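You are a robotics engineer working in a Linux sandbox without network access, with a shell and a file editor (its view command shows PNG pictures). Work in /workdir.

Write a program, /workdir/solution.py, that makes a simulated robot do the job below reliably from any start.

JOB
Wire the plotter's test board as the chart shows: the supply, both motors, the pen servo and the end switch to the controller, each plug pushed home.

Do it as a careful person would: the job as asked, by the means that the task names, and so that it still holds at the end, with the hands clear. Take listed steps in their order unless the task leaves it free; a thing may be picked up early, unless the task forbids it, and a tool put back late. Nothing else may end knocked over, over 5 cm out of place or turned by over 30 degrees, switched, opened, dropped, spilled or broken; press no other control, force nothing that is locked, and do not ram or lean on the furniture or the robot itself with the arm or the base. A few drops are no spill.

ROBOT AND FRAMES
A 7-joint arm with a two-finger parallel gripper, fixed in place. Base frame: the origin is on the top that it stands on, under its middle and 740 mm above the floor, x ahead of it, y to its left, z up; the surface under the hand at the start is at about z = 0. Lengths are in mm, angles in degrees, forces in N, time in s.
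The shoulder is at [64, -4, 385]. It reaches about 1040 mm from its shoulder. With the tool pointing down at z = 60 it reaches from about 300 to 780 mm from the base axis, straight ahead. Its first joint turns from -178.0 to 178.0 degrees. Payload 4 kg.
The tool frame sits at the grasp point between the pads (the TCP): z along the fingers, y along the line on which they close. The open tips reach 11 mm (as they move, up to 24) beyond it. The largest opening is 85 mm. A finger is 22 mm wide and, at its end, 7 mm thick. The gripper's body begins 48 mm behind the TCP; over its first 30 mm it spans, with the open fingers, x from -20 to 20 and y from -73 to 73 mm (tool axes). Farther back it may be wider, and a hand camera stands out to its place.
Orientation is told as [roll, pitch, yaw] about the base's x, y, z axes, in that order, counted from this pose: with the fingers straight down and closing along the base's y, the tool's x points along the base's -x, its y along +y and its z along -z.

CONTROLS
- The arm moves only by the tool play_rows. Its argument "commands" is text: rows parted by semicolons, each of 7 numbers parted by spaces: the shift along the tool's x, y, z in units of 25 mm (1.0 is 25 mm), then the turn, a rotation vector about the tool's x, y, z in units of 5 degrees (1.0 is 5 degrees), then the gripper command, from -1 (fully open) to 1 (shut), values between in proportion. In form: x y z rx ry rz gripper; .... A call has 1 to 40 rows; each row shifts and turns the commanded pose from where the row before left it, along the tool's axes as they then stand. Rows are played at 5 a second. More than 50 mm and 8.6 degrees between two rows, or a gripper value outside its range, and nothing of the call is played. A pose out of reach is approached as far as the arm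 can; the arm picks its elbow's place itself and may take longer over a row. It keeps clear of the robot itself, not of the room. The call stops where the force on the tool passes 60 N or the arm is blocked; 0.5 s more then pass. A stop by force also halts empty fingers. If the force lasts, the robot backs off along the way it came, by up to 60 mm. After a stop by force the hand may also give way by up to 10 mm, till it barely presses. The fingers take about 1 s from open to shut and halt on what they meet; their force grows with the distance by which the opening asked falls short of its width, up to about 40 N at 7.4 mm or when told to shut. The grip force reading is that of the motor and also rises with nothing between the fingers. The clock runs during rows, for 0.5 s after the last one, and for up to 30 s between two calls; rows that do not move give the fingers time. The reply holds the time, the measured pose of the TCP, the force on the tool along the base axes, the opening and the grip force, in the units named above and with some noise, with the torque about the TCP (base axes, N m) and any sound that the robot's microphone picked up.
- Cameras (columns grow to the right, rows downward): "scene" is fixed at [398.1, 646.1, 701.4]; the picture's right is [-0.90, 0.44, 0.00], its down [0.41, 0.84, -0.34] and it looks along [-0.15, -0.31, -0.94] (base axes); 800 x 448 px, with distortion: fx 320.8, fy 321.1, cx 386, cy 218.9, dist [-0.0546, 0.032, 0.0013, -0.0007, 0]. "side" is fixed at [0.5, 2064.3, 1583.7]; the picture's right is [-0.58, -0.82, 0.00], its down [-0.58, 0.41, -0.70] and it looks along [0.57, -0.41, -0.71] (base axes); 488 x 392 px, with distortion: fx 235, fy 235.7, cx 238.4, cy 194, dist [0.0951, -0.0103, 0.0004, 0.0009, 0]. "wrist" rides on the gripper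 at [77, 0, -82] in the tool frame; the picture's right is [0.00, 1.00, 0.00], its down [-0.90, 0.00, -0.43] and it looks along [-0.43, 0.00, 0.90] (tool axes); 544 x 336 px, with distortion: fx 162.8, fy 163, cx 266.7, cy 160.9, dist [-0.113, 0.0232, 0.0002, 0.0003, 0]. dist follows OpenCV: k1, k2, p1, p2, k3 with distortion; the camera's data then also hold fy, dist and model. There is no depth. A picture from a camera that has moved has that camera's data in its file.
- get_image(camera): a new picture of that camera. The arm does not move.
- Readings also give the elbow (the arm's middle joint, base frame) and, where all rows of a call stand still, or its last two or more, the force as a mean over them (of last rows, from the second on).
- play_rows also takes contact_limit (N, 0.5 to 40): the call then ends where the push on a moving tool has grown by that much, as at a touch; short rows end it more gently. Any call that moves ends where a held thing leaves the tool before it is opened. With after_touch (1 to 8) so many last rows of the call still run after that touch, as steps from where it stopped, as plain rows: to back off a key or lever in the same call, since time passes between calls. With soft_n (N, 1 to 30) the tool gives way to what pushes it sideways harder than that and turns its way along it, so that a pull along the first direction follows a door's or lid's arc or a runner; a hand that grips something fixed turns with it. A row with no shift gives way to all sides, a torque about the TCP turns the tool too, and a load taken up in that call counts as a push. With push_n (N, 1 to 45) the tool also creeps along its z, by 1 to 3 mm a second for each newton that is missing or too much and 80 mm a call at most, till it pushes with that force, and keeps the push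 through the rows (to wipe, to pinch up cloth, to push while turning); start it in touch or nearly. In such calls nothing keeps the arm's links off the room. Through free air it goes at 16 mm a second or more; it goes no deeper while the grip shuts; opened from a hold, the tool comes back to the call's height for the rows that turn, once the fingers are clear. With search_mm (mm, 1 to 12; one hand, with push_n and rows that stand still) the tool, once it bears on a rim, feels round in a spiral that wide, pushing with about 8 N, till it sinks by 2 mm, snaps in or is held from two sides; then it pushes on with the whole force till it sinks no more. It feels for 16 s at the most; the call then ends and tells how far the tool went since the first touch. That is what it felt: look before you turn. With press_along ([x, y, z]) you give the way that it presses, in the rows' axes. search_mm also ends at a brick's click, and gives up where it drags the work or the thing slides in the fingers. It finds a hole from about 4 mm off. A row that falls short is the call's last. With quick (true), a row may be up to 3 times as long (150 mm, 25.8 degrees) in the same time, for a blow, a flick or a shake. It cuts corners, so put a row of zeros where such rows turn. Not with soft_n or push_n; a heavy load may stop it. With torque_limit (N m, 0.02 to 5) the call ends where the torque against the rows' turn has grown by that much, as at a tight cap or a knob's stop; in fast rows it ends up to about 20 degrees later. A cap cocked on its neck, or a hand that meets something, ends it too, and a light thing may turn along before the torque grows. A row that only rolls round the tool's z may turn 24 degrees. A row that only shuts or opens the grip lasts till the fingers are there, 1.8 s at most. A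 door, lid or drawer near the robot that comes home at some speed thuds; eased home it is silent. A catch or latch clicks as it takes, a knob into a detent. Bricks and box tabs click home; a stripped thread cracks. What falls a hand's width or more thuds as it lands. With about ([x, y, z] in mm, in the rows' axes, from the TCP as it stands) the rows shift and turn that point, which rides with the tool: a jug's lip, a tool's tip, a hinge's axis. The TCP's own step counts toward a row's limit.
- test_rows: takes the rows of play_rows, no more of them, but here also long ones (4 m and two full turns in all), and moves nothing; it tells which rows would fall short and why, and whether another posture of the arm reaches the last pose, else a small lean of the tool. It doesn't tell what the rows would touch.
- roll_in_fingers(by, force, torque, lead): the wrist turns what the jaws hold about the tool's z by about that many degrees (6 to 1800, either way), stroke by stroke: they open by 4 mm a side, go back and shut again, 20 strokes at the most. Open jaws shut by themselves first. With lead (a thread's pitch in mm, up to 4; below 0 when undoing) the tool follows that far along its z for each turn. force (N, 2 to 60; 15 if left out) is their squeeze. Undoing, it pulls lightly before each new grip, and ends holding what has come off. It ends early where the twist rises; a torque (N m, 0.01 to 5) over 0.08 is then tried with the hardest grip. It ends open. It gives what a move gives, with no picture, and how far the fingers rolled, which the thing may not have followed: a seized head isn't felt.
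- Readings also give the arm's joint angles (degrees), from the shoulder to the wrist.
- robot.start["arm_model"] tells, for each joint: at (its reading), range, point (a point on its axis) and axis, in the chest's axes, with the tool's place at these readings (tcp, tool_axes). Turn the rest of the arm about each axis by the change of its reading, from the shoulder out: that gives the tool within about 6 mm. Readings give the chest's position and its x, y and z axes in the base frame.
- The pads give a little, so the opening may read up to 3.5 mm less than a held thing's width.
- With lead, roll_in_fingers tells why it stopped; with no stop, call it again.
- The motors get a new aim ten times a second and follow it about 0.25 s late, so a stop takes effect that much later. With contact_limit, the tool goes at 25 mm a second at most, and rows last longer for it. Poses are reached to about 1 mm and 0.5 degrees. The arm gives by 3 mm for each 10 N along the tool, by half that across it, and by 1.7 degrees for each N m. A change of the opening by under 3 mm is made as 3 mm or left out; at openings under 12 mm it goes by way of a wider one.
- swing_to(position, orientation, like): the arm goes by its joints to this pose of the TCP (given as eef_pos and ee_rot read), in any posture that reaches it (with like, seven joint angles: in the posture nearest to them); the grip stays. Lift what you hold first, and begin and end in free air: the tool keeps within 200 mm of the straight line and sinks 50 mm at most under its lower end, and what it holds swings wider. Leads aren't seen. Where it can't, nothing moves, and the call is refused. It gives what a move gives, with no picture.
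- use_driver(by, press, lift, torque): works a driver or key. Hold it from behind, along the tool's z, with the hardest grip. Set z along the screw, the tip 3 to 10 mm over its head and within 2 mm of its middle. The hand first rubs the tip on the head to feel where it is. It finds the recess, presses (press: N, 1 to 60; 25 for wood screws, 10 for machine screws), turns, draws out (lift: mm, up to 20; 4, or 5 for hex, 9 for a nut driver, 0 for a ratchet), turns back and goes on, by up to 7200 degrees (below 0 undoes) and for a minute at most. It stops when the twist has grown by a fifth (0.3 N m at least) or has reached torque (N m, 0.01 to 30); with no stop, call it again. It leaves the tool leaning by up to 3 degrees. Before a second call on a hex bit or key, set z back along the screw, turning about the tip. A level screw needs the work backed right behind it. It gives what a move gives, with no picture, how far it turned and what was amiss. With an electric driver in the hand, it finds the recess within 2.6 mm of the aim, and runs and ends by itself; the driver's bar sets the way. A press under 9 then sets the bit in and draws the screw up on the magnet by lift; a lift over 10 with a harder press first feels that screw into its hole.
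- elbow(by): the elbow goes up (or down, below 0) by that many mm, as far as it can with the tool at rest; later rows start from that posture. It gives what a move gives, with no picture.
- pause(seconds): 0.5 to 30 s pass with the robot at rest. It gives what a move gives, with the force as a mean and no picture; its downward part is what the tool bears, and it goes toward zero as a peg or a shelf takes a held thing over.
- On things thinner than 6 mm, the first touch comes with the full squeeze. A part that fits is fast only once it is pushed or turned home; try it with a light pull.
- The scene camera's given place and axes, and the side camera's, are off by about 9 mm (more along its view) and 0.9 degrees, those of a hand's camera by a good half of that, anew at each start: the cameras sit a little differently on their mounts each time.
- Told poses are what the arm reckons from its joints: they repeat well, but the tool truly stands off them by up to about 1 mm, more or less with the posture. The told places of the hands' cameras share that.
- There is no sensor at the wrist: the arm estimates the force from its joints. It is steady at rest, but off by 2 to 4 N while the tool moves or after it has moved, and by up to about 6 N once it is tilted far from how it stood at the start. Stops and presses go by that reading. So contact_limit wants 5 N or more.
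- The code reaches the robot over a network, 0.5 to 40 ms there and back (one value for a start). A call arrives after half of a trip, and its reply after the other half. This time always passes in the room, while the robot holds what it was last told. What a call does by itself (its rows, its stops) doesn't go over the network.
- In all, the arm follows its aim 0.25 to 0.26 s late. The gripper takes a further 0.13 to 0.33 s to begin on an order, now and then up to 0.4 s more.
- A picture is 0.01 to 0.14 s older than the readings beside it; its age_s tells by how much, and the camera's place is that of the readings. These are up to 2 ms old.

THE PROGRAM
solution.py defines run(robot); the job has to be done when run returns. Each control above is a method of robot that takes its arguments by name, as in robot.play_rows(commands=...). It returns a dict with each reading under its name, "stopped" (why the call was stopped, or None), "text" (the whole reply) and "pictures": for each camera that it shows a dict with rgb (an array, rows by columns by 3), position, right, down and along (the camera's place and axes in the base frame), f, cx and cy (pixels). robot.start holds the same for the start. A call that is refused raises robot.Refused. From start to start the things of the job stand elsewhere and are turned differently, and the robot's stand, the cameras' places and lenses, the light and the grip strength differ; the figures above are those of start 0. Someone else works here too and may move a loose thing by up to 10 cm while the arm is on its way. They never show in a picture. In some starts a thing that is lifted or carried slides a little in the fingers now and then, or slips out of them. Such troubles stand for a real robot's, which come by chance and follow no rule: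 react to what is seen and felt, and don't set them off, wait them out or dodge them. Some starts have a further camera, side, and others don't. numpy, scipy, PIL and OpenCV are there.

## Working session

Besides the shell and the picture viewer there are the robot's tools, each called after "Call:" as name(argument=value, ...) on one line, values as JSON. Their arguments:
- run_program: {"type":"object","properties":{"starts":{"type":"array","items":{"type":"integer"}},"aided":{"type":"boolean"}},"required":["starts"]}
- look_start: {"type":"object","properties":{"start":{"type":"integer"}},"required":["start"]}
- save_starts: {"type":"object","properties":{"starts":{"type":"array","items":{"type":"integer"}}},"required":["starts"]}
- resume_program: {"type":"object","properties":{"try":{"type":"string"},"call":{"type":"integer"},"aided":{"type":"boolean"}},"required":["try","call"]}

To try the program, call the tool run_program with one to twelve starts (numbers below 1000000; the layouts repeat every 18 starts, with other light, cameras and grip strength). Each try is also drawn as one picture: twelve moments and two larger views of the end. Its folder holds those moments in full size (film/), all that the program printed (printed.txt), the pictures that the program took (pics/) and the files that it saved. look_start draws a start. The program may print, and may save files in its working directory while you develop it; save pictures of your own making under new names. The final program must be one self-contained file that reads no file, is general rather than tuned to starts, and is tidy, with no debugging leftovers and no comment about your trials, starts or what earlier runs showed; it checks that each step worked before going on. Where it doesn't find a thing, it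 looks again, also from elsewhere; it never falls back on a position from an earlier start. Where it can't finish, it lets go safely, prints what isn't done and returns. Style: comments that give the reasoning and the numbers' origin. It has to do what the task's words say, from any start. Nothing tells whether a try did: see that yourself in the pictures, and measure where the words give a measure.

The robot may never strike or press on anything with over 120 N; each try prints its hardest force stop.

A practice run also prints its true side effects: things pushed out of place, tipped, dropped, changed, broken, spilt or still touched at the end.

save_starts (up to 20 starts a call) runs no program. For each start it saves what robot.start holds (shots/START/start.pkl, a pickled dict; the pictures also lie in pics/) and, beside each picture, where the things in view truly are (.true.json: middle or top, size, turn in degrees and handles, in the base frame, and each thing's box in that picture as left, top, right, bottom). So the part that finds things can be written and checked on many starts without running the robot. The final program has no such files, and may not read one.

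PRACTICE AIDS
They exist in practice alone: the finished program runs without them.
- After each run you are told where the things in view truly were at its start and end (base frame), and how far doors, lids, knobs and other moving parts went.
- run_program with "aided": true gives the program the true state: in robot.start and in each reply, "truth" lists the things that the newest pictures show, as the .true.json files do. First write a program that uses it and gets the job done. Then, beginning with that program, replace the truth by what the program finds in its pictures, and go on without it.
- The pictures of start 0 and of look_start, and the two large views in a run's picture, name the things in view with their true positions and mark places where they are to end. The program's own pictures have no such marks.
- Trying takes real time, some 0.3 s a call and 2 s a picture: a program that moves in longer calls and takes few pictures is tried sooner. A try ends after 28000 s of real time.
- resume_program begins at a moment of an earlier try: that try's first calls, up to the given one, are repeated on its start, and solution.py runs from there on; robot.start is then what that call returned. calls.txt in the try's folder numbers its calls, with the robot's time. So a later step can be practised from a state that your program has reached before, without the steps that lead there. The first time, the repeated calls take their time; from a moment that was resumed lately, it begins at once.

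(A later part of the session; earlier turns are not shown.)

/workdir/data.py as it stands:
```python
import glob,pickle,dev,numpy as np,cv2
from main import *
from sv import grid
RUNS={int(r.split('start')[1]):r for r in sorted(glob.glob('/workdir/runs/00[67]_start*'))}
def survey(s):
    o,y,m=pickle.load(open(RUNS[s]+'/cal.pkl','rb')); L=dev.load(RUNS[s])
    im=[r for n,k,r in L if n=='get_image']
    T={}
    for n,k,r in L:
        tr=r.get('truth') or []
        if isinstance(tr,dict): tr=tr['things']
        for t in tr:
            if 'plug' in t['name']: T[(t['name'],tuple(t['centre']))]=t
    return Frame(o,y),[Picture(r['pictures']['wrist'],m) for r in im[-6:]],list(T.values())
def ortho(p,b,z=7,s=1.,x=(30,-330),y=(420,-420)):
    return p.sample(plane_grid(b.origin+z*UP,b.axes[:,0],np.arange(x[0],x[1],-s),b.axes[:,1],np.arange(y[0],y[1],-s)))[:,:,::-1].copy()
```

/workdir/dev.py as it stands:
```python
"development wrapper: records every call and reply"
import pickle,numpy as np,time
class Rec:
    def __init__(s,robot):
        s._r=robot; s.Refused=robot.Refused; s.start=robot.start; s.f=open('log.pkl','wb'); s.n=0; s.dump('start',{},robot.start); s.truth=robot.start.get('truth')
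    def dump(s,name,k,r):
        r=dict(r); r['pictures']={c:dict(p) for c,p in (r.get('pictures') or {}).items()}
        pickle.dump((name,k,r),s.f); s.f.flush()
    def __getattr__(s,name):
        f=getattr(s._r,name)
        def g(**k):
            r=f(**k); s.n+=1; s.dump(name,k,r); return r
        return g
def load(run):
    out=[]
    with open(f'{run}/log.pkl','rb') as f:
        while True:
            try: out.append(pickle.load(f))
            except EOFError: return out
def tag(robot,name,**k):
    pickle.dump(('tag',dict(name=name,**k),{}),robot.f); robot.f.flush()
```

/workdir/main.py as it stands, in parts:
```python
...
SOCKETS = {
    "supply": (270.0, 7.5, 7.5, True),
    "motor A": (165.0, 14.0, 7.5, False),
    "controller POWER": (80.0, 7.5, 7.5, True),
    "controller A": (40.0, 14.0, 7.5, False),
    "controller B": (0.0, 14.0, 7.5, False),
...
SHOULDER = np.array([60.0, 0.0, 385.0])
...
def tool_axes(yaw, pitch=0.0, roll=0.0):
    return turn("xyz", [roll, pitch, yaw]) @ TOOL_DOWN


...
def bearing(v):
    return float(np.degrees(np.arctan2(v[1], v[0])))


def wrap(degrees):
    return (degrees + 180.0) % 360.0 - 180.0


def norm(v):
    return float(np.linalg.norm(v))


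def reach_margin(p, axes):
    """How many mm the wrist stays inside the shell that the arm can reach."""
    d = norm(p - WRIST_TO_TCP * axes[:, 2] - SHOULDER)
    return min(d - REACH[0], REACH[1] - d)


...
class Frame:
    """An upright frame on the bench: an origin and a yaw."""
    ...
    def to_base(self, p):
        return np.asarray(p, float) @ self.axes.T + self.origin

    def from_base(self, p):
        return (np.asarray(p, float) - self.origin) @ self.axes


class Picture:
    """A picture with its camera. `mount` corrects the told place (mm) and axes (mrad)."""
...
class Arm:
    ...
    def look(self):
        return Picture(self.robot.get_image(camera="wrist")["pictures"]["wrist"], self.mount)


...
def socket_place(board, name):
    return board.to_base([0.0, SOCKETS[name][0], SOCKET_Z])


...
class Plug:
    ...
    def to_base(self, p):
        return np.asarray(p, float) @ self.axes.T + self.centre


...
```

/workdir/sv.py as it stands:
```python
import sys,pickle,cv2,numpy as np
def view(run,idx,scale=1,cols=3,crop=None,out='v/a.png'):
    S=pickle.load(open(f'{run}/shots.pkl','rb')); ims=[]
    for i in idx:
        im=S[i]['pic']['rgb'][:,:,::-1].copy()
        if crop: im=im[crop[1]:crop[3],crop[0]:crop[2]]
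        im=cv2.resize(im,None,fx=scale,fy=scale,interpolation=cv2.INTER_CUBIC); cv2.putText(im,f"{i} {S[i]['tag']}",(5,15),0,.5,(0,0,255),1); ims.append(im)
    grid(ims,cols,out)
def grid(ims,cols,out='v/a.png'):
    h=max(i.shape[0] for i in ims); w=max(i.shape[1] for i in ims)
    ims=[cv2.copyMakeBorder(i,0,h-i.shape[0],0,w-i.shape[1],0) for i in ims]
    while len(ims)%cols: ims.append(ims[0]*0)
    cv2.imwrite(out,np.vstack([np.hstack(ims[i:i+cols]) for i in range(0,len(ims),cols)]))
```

```bash
cd /workdir && cat > rv.py <<'EOF'
import dev,numpy as np,cv2,sys
from main import *
from sv import grid
def shots(run):
    L=dev.load(run); out=[]; tag=None; st=None; cal=None
    for i,(n,k,r) in enumerate(L):
        if n=='tag':
            if k['name']=='cal': cal=k
            else: tag=k
        elif n=='get_image':
            if cal and k['camera']=='wrist': out.append(dict(tag=tag or dict(name='?'),pic=Picture(r['pictures']['wrist'],cal['m']),st=st,truth=r.get('truth'),call=sum(1 for a in L[:i] if a[0]!='tag')))
        else: st=r
    return Frame(cal['o'],cal['y']),out
def show(S,cols=4,scale=1,crop=None,out='v/a.png'):
    ims=[]
    for s in S:
        im=s['pic'].rgb[:,:,::-1].copy()
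        if crop: im=im[crop[1]:crop[3],crop[0]:crop[2]]
        im=cv2.resize(im,None,fx=scale,fy=scale,interpolation=cv2.INTER_CUBIC)
        cv2.putText(im,f"{s['call']} "+' '.join(str(v) for v in s['tag'].values() if isinstance(v,str)),(5,15),0,.5,(255,0,255),1); ims.append(im)
    grid(ims,cols,out)
EOF
python3 - <<'EOF'
from rv import *
b,S=shots('runs/008_start11')
show([s for s in S if s['tag']['name']=='overview'][2:],4,0.9)
EOF
```

```text
(no output)
```

View /workdir/v/a.png

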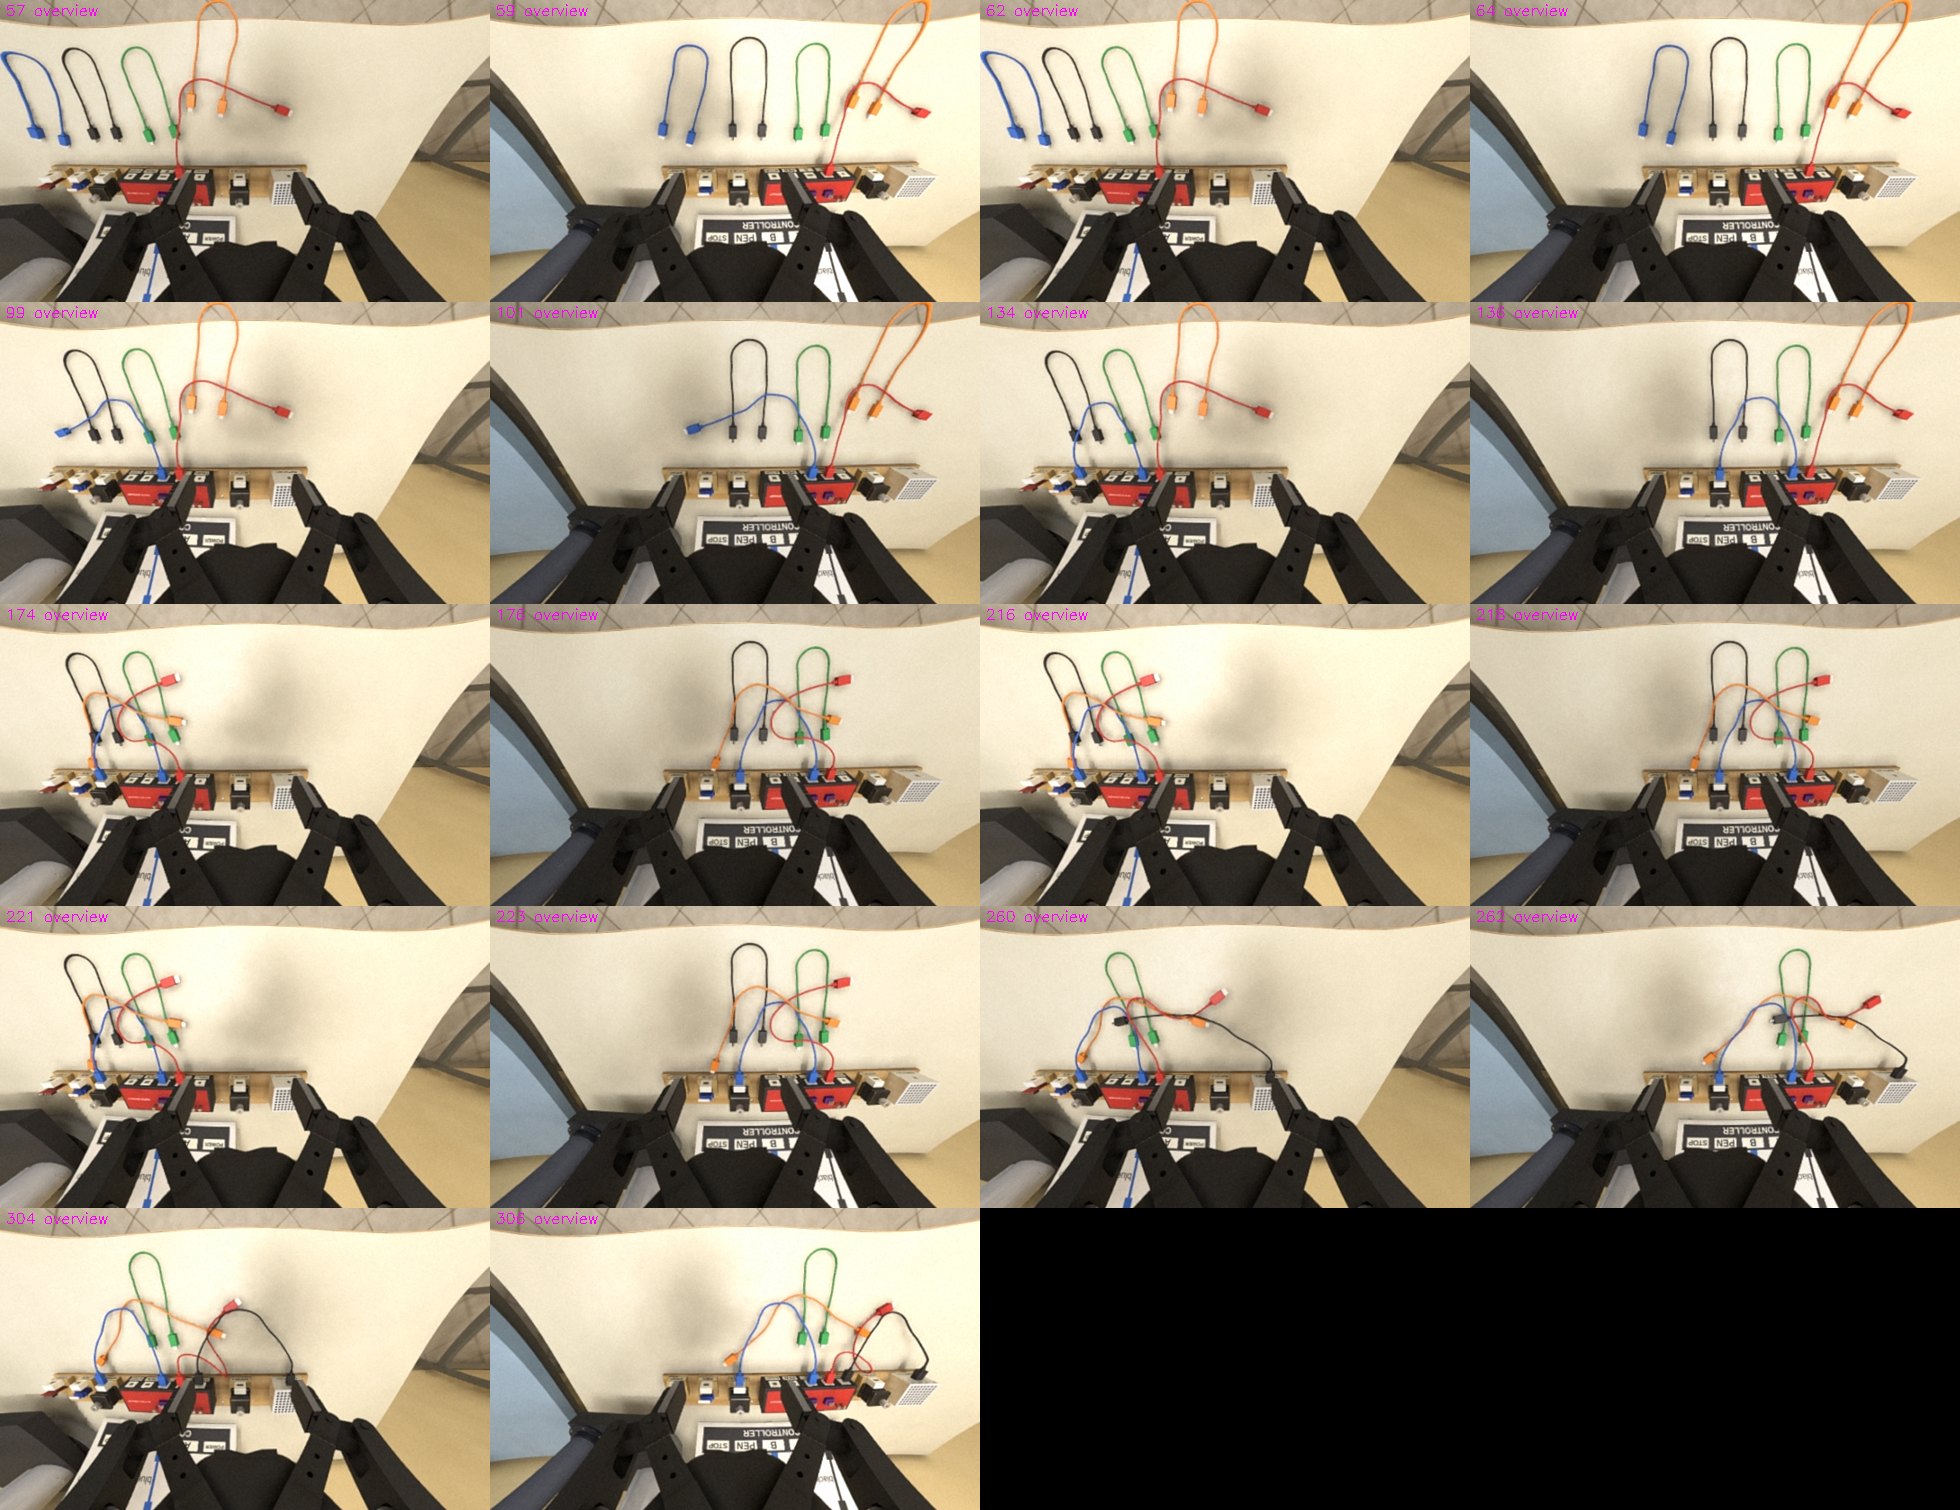

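View /workdir/runs/008_start11/film.png

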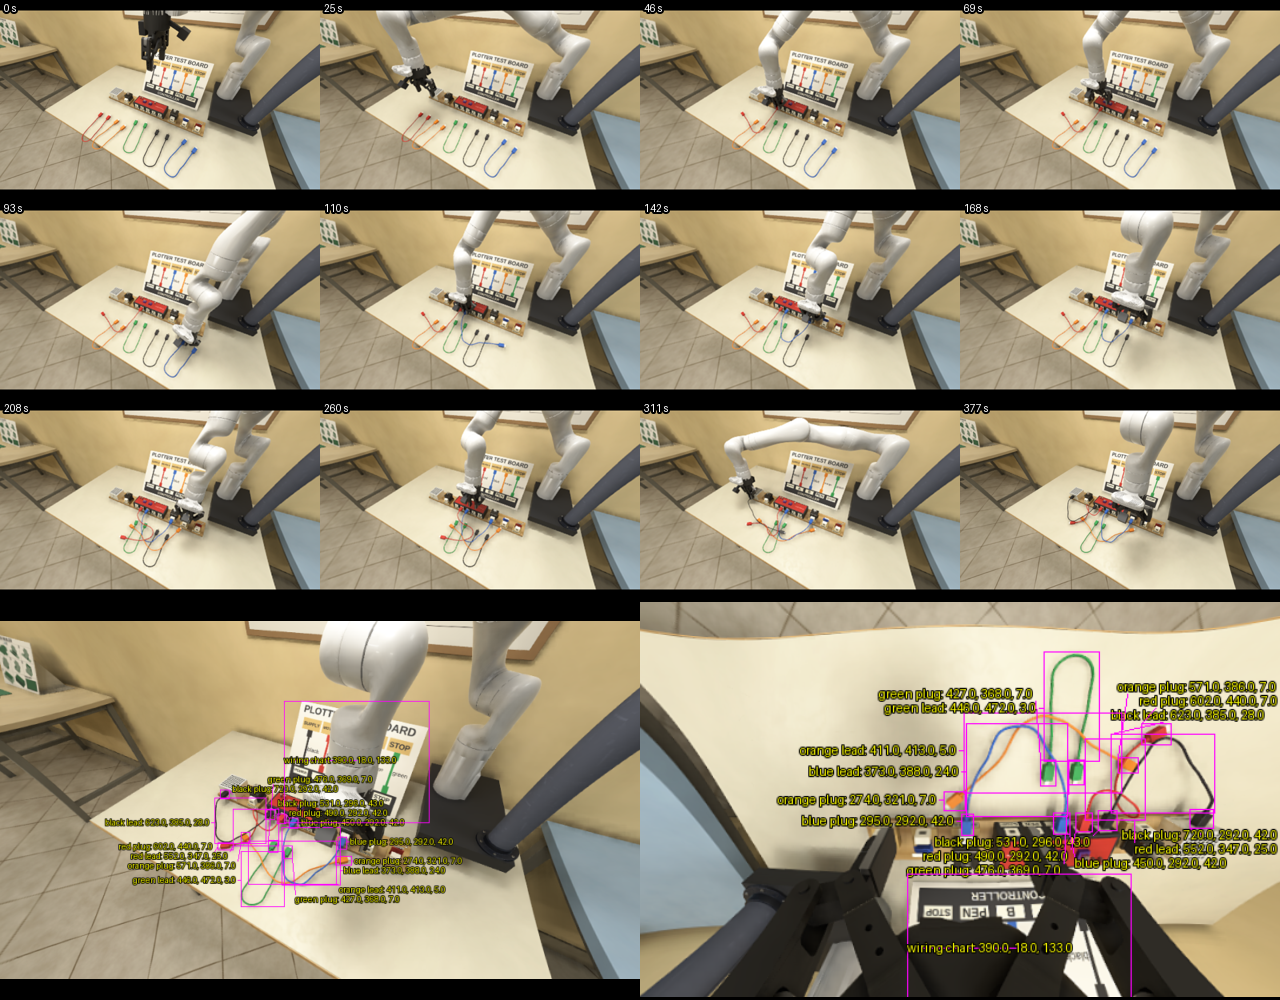

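```bash
cd /workdir && ls -l --time-style=full-iso runs/008_start11 | head -4 && cat > reach.py <<'EOF'
from data import *
for s in sorted(RUNS):
    b,P,T=survey(s)
    sh=b.from_base(SHOULDER)
    def lim(x,z=25):
        ys=[y for y in range(-450,450,5) if reach_margin(b.to_base([x,y,z]),tool_axes(0))>0]
        return (ys[0],ys[-1])
    out=[]
    for t in T:
        c=np.array(t['centre']); c[2]=25; m=reach_margin(c,tool_axes(0))
        if m<0: out.append((t['name'][:3],round(m),round(wrap(t['yaw']+90-bearing(c-SHOULDER)))))
    so=[(n[:3],round(reach_margin(b.to_base([-15,SOCKETS[n][0],61]),tool_axes(0))),round(wrap(b.yaw-bearing(socket_place(b,n)-SHOULDER)))) for n in SOCKETS]
    print(s,sh[:2].round(),'row-100',lim(-100),'row-200',lim(-200),out,[a for a in so if a[1]<0])
EOF
python3 reach.py
```

```text
total 45396
-rw-r--r-- 1 agent agent     6536 1970-01-01 00:00:00.000000000 +0000 calls.txt
drwxr-xr-x 2 agent agent     4096 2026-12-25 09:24:52.941548090 +0000 film
-rw-r--r-- 1 agent agent  1464347 1970-01-01 00:00:00.000000000 +0000 film.png
0 [ 185. -439.] row-100 (-450, 220) row-200 (-450, 170) [('red', -69, -129), ('red', -22, -131)] [('sup', -13, -105), ('end', -15, -142)]
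1 [ 142. -358.] row-100 (-450, 320) row-200 (-450, 275) [('red', -11, -129), ('blu', -19, -178), ('blu', -13, 168)] [('mot', -5, -125), ('pen', -56, -137), ('end', -92, -156)]
2 [ 190. -456.] row-100 (-450, 205) row-200 (-450, 150) [('red', -100, -123), ('red', -51, -126)] [('sup', -31, -105), ('end', -1, -140)]
3 [ 142. -457.] row-100 (-370, 220) row-200 (-450, 175) [('red', -58, -95)] [('sup', -20, -101), ('end', -36, -131)]
4 [ 139. -408.] row-100 (-310, 270) row-200 (-450, 230) [('blu', -9, -168), ('blu', -13, 177)] [('pen', -23, -127), ('end', -71, -141)]
5 [ 141. -458.] row-100 (-365, 220) row-200 (-450, 175) [('red', -77, -85), ('red', -18, -89)] [('sup', -21, -101), ('end', -36, -131)]
6 [ 283. -439.] row-100 (-450, 170) row-200 (-450, 95) [('red', -114, -122), ('red', -63, -124)] [('sup', -45, -112)]
7 [ 184. -439.] row-100 (-450, 220) row-200 (-450, 170) [('red', -99, -131), ('red', -56, -134)] [('sup', -13, -105), ('end', -16, -142)]
9 [ 189. -356.] row-100 (-450, 305) row-200 (-450, 250) [] [('pen', -19, -145), ('end', -48, -162)]
10 [ 224. -399.] row-100 (-450, 245) row-200 (-450, 185) [('red', -15, -81)] []
11 [ 284. -390.] row-100 (-450, 220) row-200 (-450, 145) [('red', -51, -118)] [('sup', -1, -113)]
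12 [  92. -457.] row-100 (-285, 235) row-200 (-450, 200) [('red', -86, -113), ('red', -31, -115), ('blu', -15, -134)] [('sup', -11, -97), ('pen', -6, -112), ('end', -67, -120)]
13 [ 192. -357.] row-100 (-450, 300) row-200 (-450, 245) [] [('pen', -16, -146), ('end', -46, -162)]
14 [ 143. -458.] row-100 (-375, 220) row-200 (-450, 175) [('red', -64, -85), ('red', -5, -85)] [('sup', -21, -101), ('end', -34, -131)]
15 [ 223. -499.] row-100 (-450, 145) row-200 (-450, 85) [('red', -157, -94), ('red', -97, -94), ('ora', -32, -120)] [('sup', -81, -106)]
17 [ 140. -458.] row-100 (-365, 220) row-200 (-450, 175) [('red', -76, -79), ('red', -17, -78)] [('sup', -20, -101), ('end', -37, -131)]
```

```bash
cd /workdir && python3 - <<'EOF'
from rv import *
b,S=shots('runs/008_start11')
A=[s for s in S if s['tag']['name'] in('gripped','lifted','prepose','pushed')]
A=A[0:4]+A[12:16]+A[20:28]
show(A,4,3.4,crop=(207,110,327,230))
show([s for s in S if s['tag']['name']=='hover'],4,2,crop=(167,60,367,230),out='v/b.png')
EOF
```

```text
(no output)
```

View /workdir/v/a.png

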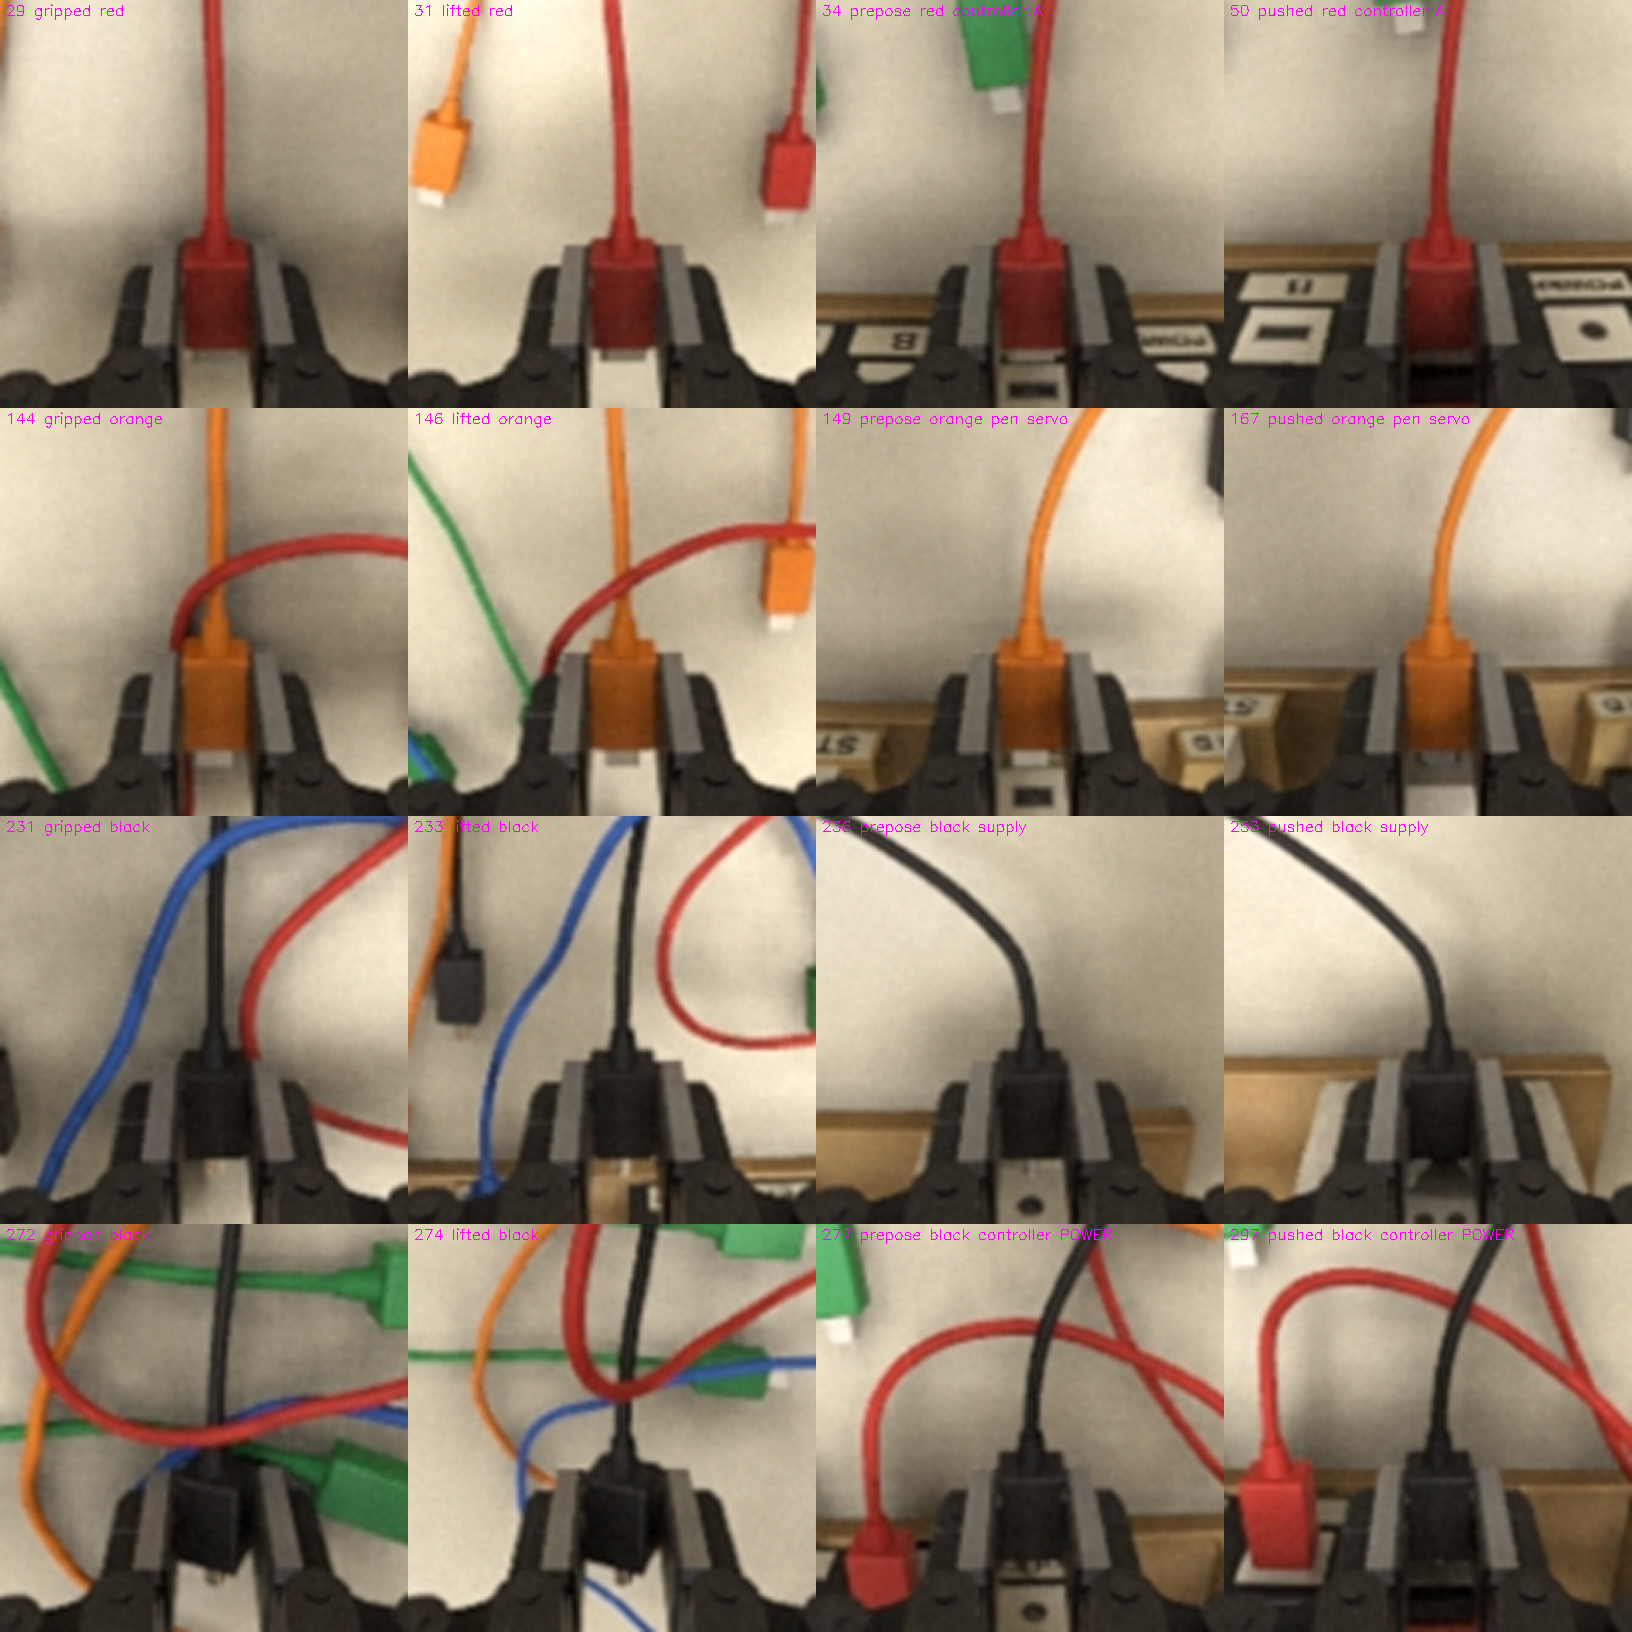

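View /workdir/v/b.png

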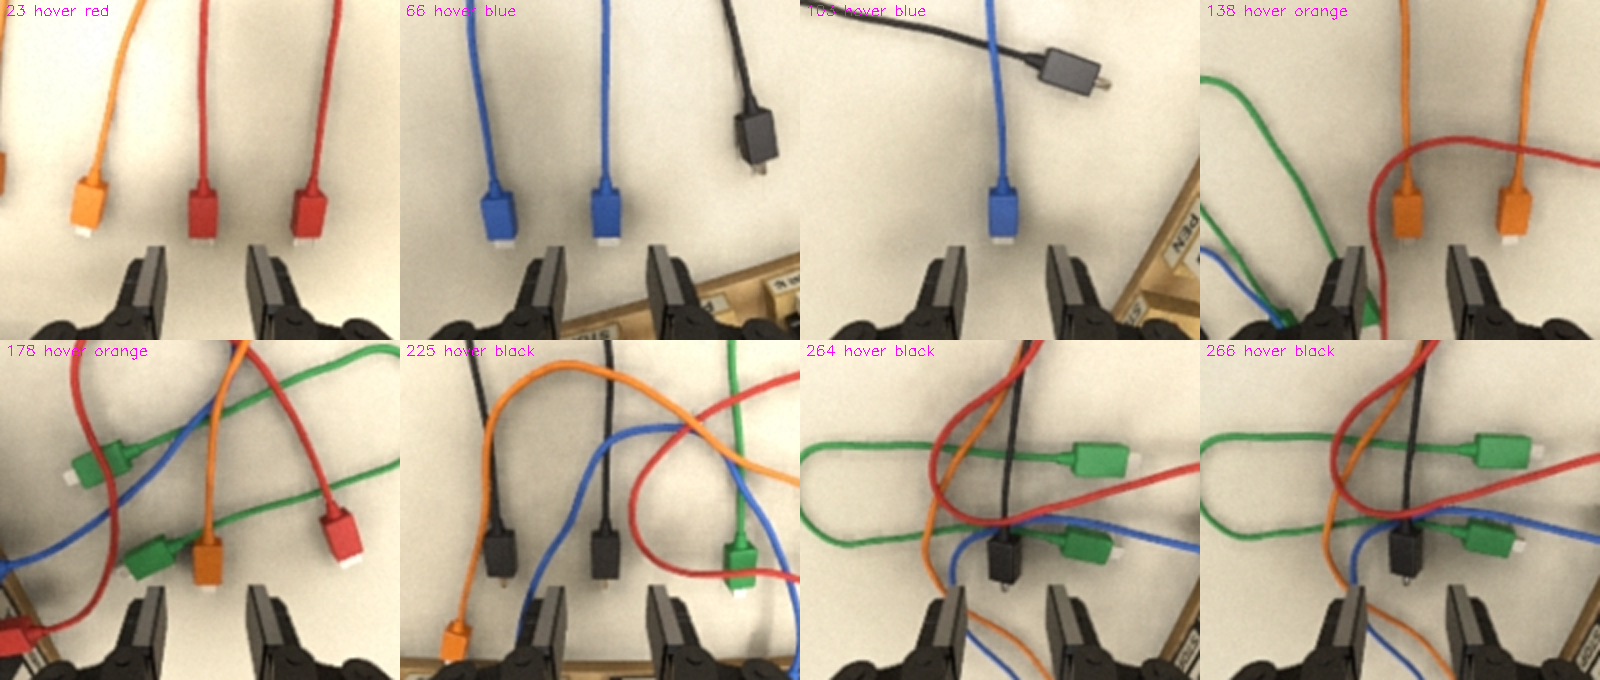

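```bash
cd /workdir && python3 - <<'EOF'
from rv import *
b,S=shots('runs/008_start11')
for s in S:
    if s['tag']['name'] in('gripped','lifted','near','pushed'):
        c=s['tag']['c']; p=np.array(s['st']['eef_pos'])
        T=[t for t in s['truth'] if t['name']==c+' plug']
        if not T: continue
        t=min(T,key=lambda t:norm(t['centre']-p))
        print(s['call'],s['tag']['name'],c,b.from_base(t['centre']).round(1),t['centre'][2],t['foot_top_z'],t['tilt'],round(wrap(t['yaw']+90-b.yaw)),'tcp',b.from_base(p).round(1),p[2],s['st']['ee_rot'][:2],s['st']['gripper_width'])
print(b.origin)
show([s for s in S if s['call'] in(149,34,236,73,77,112)]+[s for s in S if s['tag']['name']=='near'][:4],4,10,crop=(247,190,287,240))
EOF
tail -5 runs/008_start11/printed.txt | cut -c1-100; ls -l --time-style=full-iso runs/008_start11/ runs/008_start11/pics | head -16
```

```text
29 gripped red [-134.4  197.9    7. ] 7.0 [0.0, 13.0] 90 6 tcp [-140.   197.6   25.9] 25.9 [-0.2, -0.2] 16.0
31 lifted red [-134.4  197.9   76. ] 76.0 [70.0, 83.0] 90 6 tcp [-140.   197.8   95.5] 95.5 [-0.2, -0.2] 16.0
39 near red [-21.3  40.9  43. ] 43.0 [36.0, 49.0] 90 0 tcp [-27.1  40.3  62. ] 62.0 [0.2, -0.1] 16.0
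50 pushed red [-8.3 39.9 42. ] 42.0 [35.0, 49.0] 89 0 tcp [-13.9  39.9  61.5] 61.5 [0.4, 0.7] 16.0
72 gripped blue [ -70.1 -256.1    7. ] 7.0 [0.0, 13.0] 90 -18 tcp [ -78.1 -253.4   24.7] 24.7 [0.0, 0.2] 16.0
74 lifted blue [ -70.1 -255.1   77. ] 77.0 [71.0, 84.0] 90 -18 tcp [ -77.7 -252.8   95.2] 95.2 [0.0, 0.2] 16.0
82 near blue [-19.3  -0.1  42. ] 42.0 [36.0, 49.0] 90 0 tcp [-27.7  -0.1  60.5] 60.5 [0.0, 0.0] 16.0
92 pushed blue [-8.3 -0.1 42. ] 42.0 [35.0, 49.0] 90 0 tcp [-15.9   0.   60.2] 60.2 [0.0, 0.7] 16.0
109 gripped blue [ -96.1 -251.1    7. ] 7.0 [0.0, 14.0] 88 -73 tcp [ -98.1 -245.8   25. ] 25.0 [0.1, -0.1] 16.0
111 lifted blue [ -96.1 -252.1   77. ] 77.0 [70.0, 84.0] 88 -73 tcp [ -97.5 -246.7   95. ] 95.0 [-0.2, 0.0] 16.0
116 near blue [ -21.2 -155.1   43. ] 43.0 [36.0, 50.0] 88 0 tcp [ -26.6 -155.4   60.8] 60.8 [0.1, 0.3] 16.0
127 pushed blue [  -8.2 -155.1   43. ] 43.0 [35.0, 50.0] 87 0 tcp [ -13.7 -155.    61.1] 61.1 [0.3, 1.3] 16.0
144 gripped orange [-149.3   72.9    7. ] 7.0 [0.0, 15.0] 92 -13 tcp [-153.9   74.7   28.4] 28.4 [0.0, 0.2] 16.0
146 lifted orange [-149.3   73.9   77. ] 77.0 [69.0, 84.0] 92 -13 tcp [-154.    74.6   97.8] 97.8 [0.0, 0.1] 16.0
154 near orange [ -21.1 -225.1   44. ] 44.0 [36.0, 51.0] 92 0 tcp [ -26.  -225.6   64.6] 64.6 [-0.1, 0.1] 16.0
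167 pushed orange [ -16.1 -225.1   44. ] 44.0 [38.0, 51.0] 89 0 tcp [ -20.4 -225.2   65.5] 65.5 [0.3, 2.7] 16.0
184 gripped orange [-120.3   40.9    7. ] 7.0 [0.0, 13.0] 90 77 tcp [-121.5   34.4   37.2] 37.2 [0.2, -0.3] 0.0
186 lifted orange [-120.3   40.9    7. ] 7.0 [-1.0, 15.0] 86 77 tcp [-121.6   34.3  106.4] 106.4 [0.3, -0.4] 0.0
194 near orange [-120.3   40.9    7. ] 7.0 [-1.0, 15.0] 86 77 tcp [-27.1 -40.4  73.1] 73.1 [0.0, -0.2] 0.0
209 pushed orange [-120.3   40.9    7. ] 7.0 [-1.0, 15.0] 86 77 tcp [-10.1 -39.9  73.3] 73.3 [0.4, 1.2] 0.0
231 gripped black [ -84.2 -107.1    7. ] 7.0 [0.0, 13.0] 90 0 tcp [ -91.1 -106.8   28. ] 28.0 [0.2, 0.1] 16.0
233 lifted black [ -84.2 -108.1   76. ] 76.0 [70.0, 83.0] 90 0 tcp [ -91.  -107.8   97.7] 97.7 [0.1, 0.1] 16.0
241 near black [-20.4 269.9  43. ] 43.0 [36.0, 49.0] 90 0 tcp [-27.2 271.   64.3] 64.3 [-0.4, -0.2] 16.0
253 pushed black [ -8.4 269.9  42. ] 42.0 [35.0, 49.0] 89 0 tcp [-14.3 270.   64. ] 64.0 [0.1, 0.8] 16.0
272 gripped black [-126.2  -39.1   11. ] 11.0 [2.0, 20.0] 89 -82 tcp [-126.8  -34.7   29.1] 29.1 [0.1, -0.1] 19.5
274 lifted black [-126.2  -39.1   81. ] 81.0 [72.0, 90.0] 89 -82 tcp [-126.5  -34.7   99. ] 99.0 [0.1, -0.2] 19.5
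282 near black [-24.3  79.9  45. ] 45.0 [37.0, 52.0] 87 0 tcp [-28.3  79.9  65.5] 65.5 [0.1, 0.1] 16.0
297 pushed black [-12.3  79.9  43. ] 43.0 [35.0, 51.0] 85 1 tcp [-15.5  79.6  64.6] 64.6 [0.5, 1.9] 16.0
[4.50054893e+02 2.83749831e+02 2.65330587e-04]
orange touch z 36.4 f 1.4 grip z 37.2 w 0.0 | nohole controller PEN [(-0.2, -0.2), (2.1, -0.4), (4.2
no plug green
black touch z 26.8 f 1.8 grip z 28.0 w 16.0 | dy -0.2 holez 42.4 supply [(-0.1, 1.1), (0.4, 3.8), (1
black touch z 27.5 f 3.0 grip z 29.1 w 19.5 | dy 0.5 holez 42.2 controller POWER [(0.1, 0.7), (1.6, 
['snap', 'snap', 'snap', 'snap']
runs/008_start11/:
total 45396
-rw-r--r-- 1 agent agent     6536 1970-01-01 00:00:00.000000000 +0000 calls.txt
drwxr-xr-x 2 agent agent     4096 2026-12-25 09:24:52.941548090 +0000 film
-rw-r--r-- 1 agent agent  1464347 1970-01-01 00:00:00.000000000 +0000 film.png
-rw-r--r-- 1 agent agent 44991878 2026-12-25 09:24:32.805548090 +0000 log.pkl
drwxr-xr-x 2 agent agent     4096 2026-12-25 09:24:32.794447329 +0000 pics
-rw-r--r-- 1 agent agent     1551 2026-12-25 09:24:33.497548090 +0000 printed.txt
-rw-r--r-- 1 agent agent     4014 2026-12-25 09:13:55.263284767 +0000 solution.py

runs/008_start11/pics:
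total 22176
-rw-r--r-- 1 agent agent    274 1970-01-01 00:00:00.000000000 +0000 000_scene.json
-rw-r--r-- 1 agent agent 472907 1970-01-01 00:00:00.000000000 +0000 000_scene.png
-rw-r--r-- 1 agent agent    276 1970-01-01 00:00:00.000000000 +0000 000_side.json
-rw-r--r-- 1 agent agent 280327 1970-01-01 00:00:00.000000000 +0000 000_side.png
```

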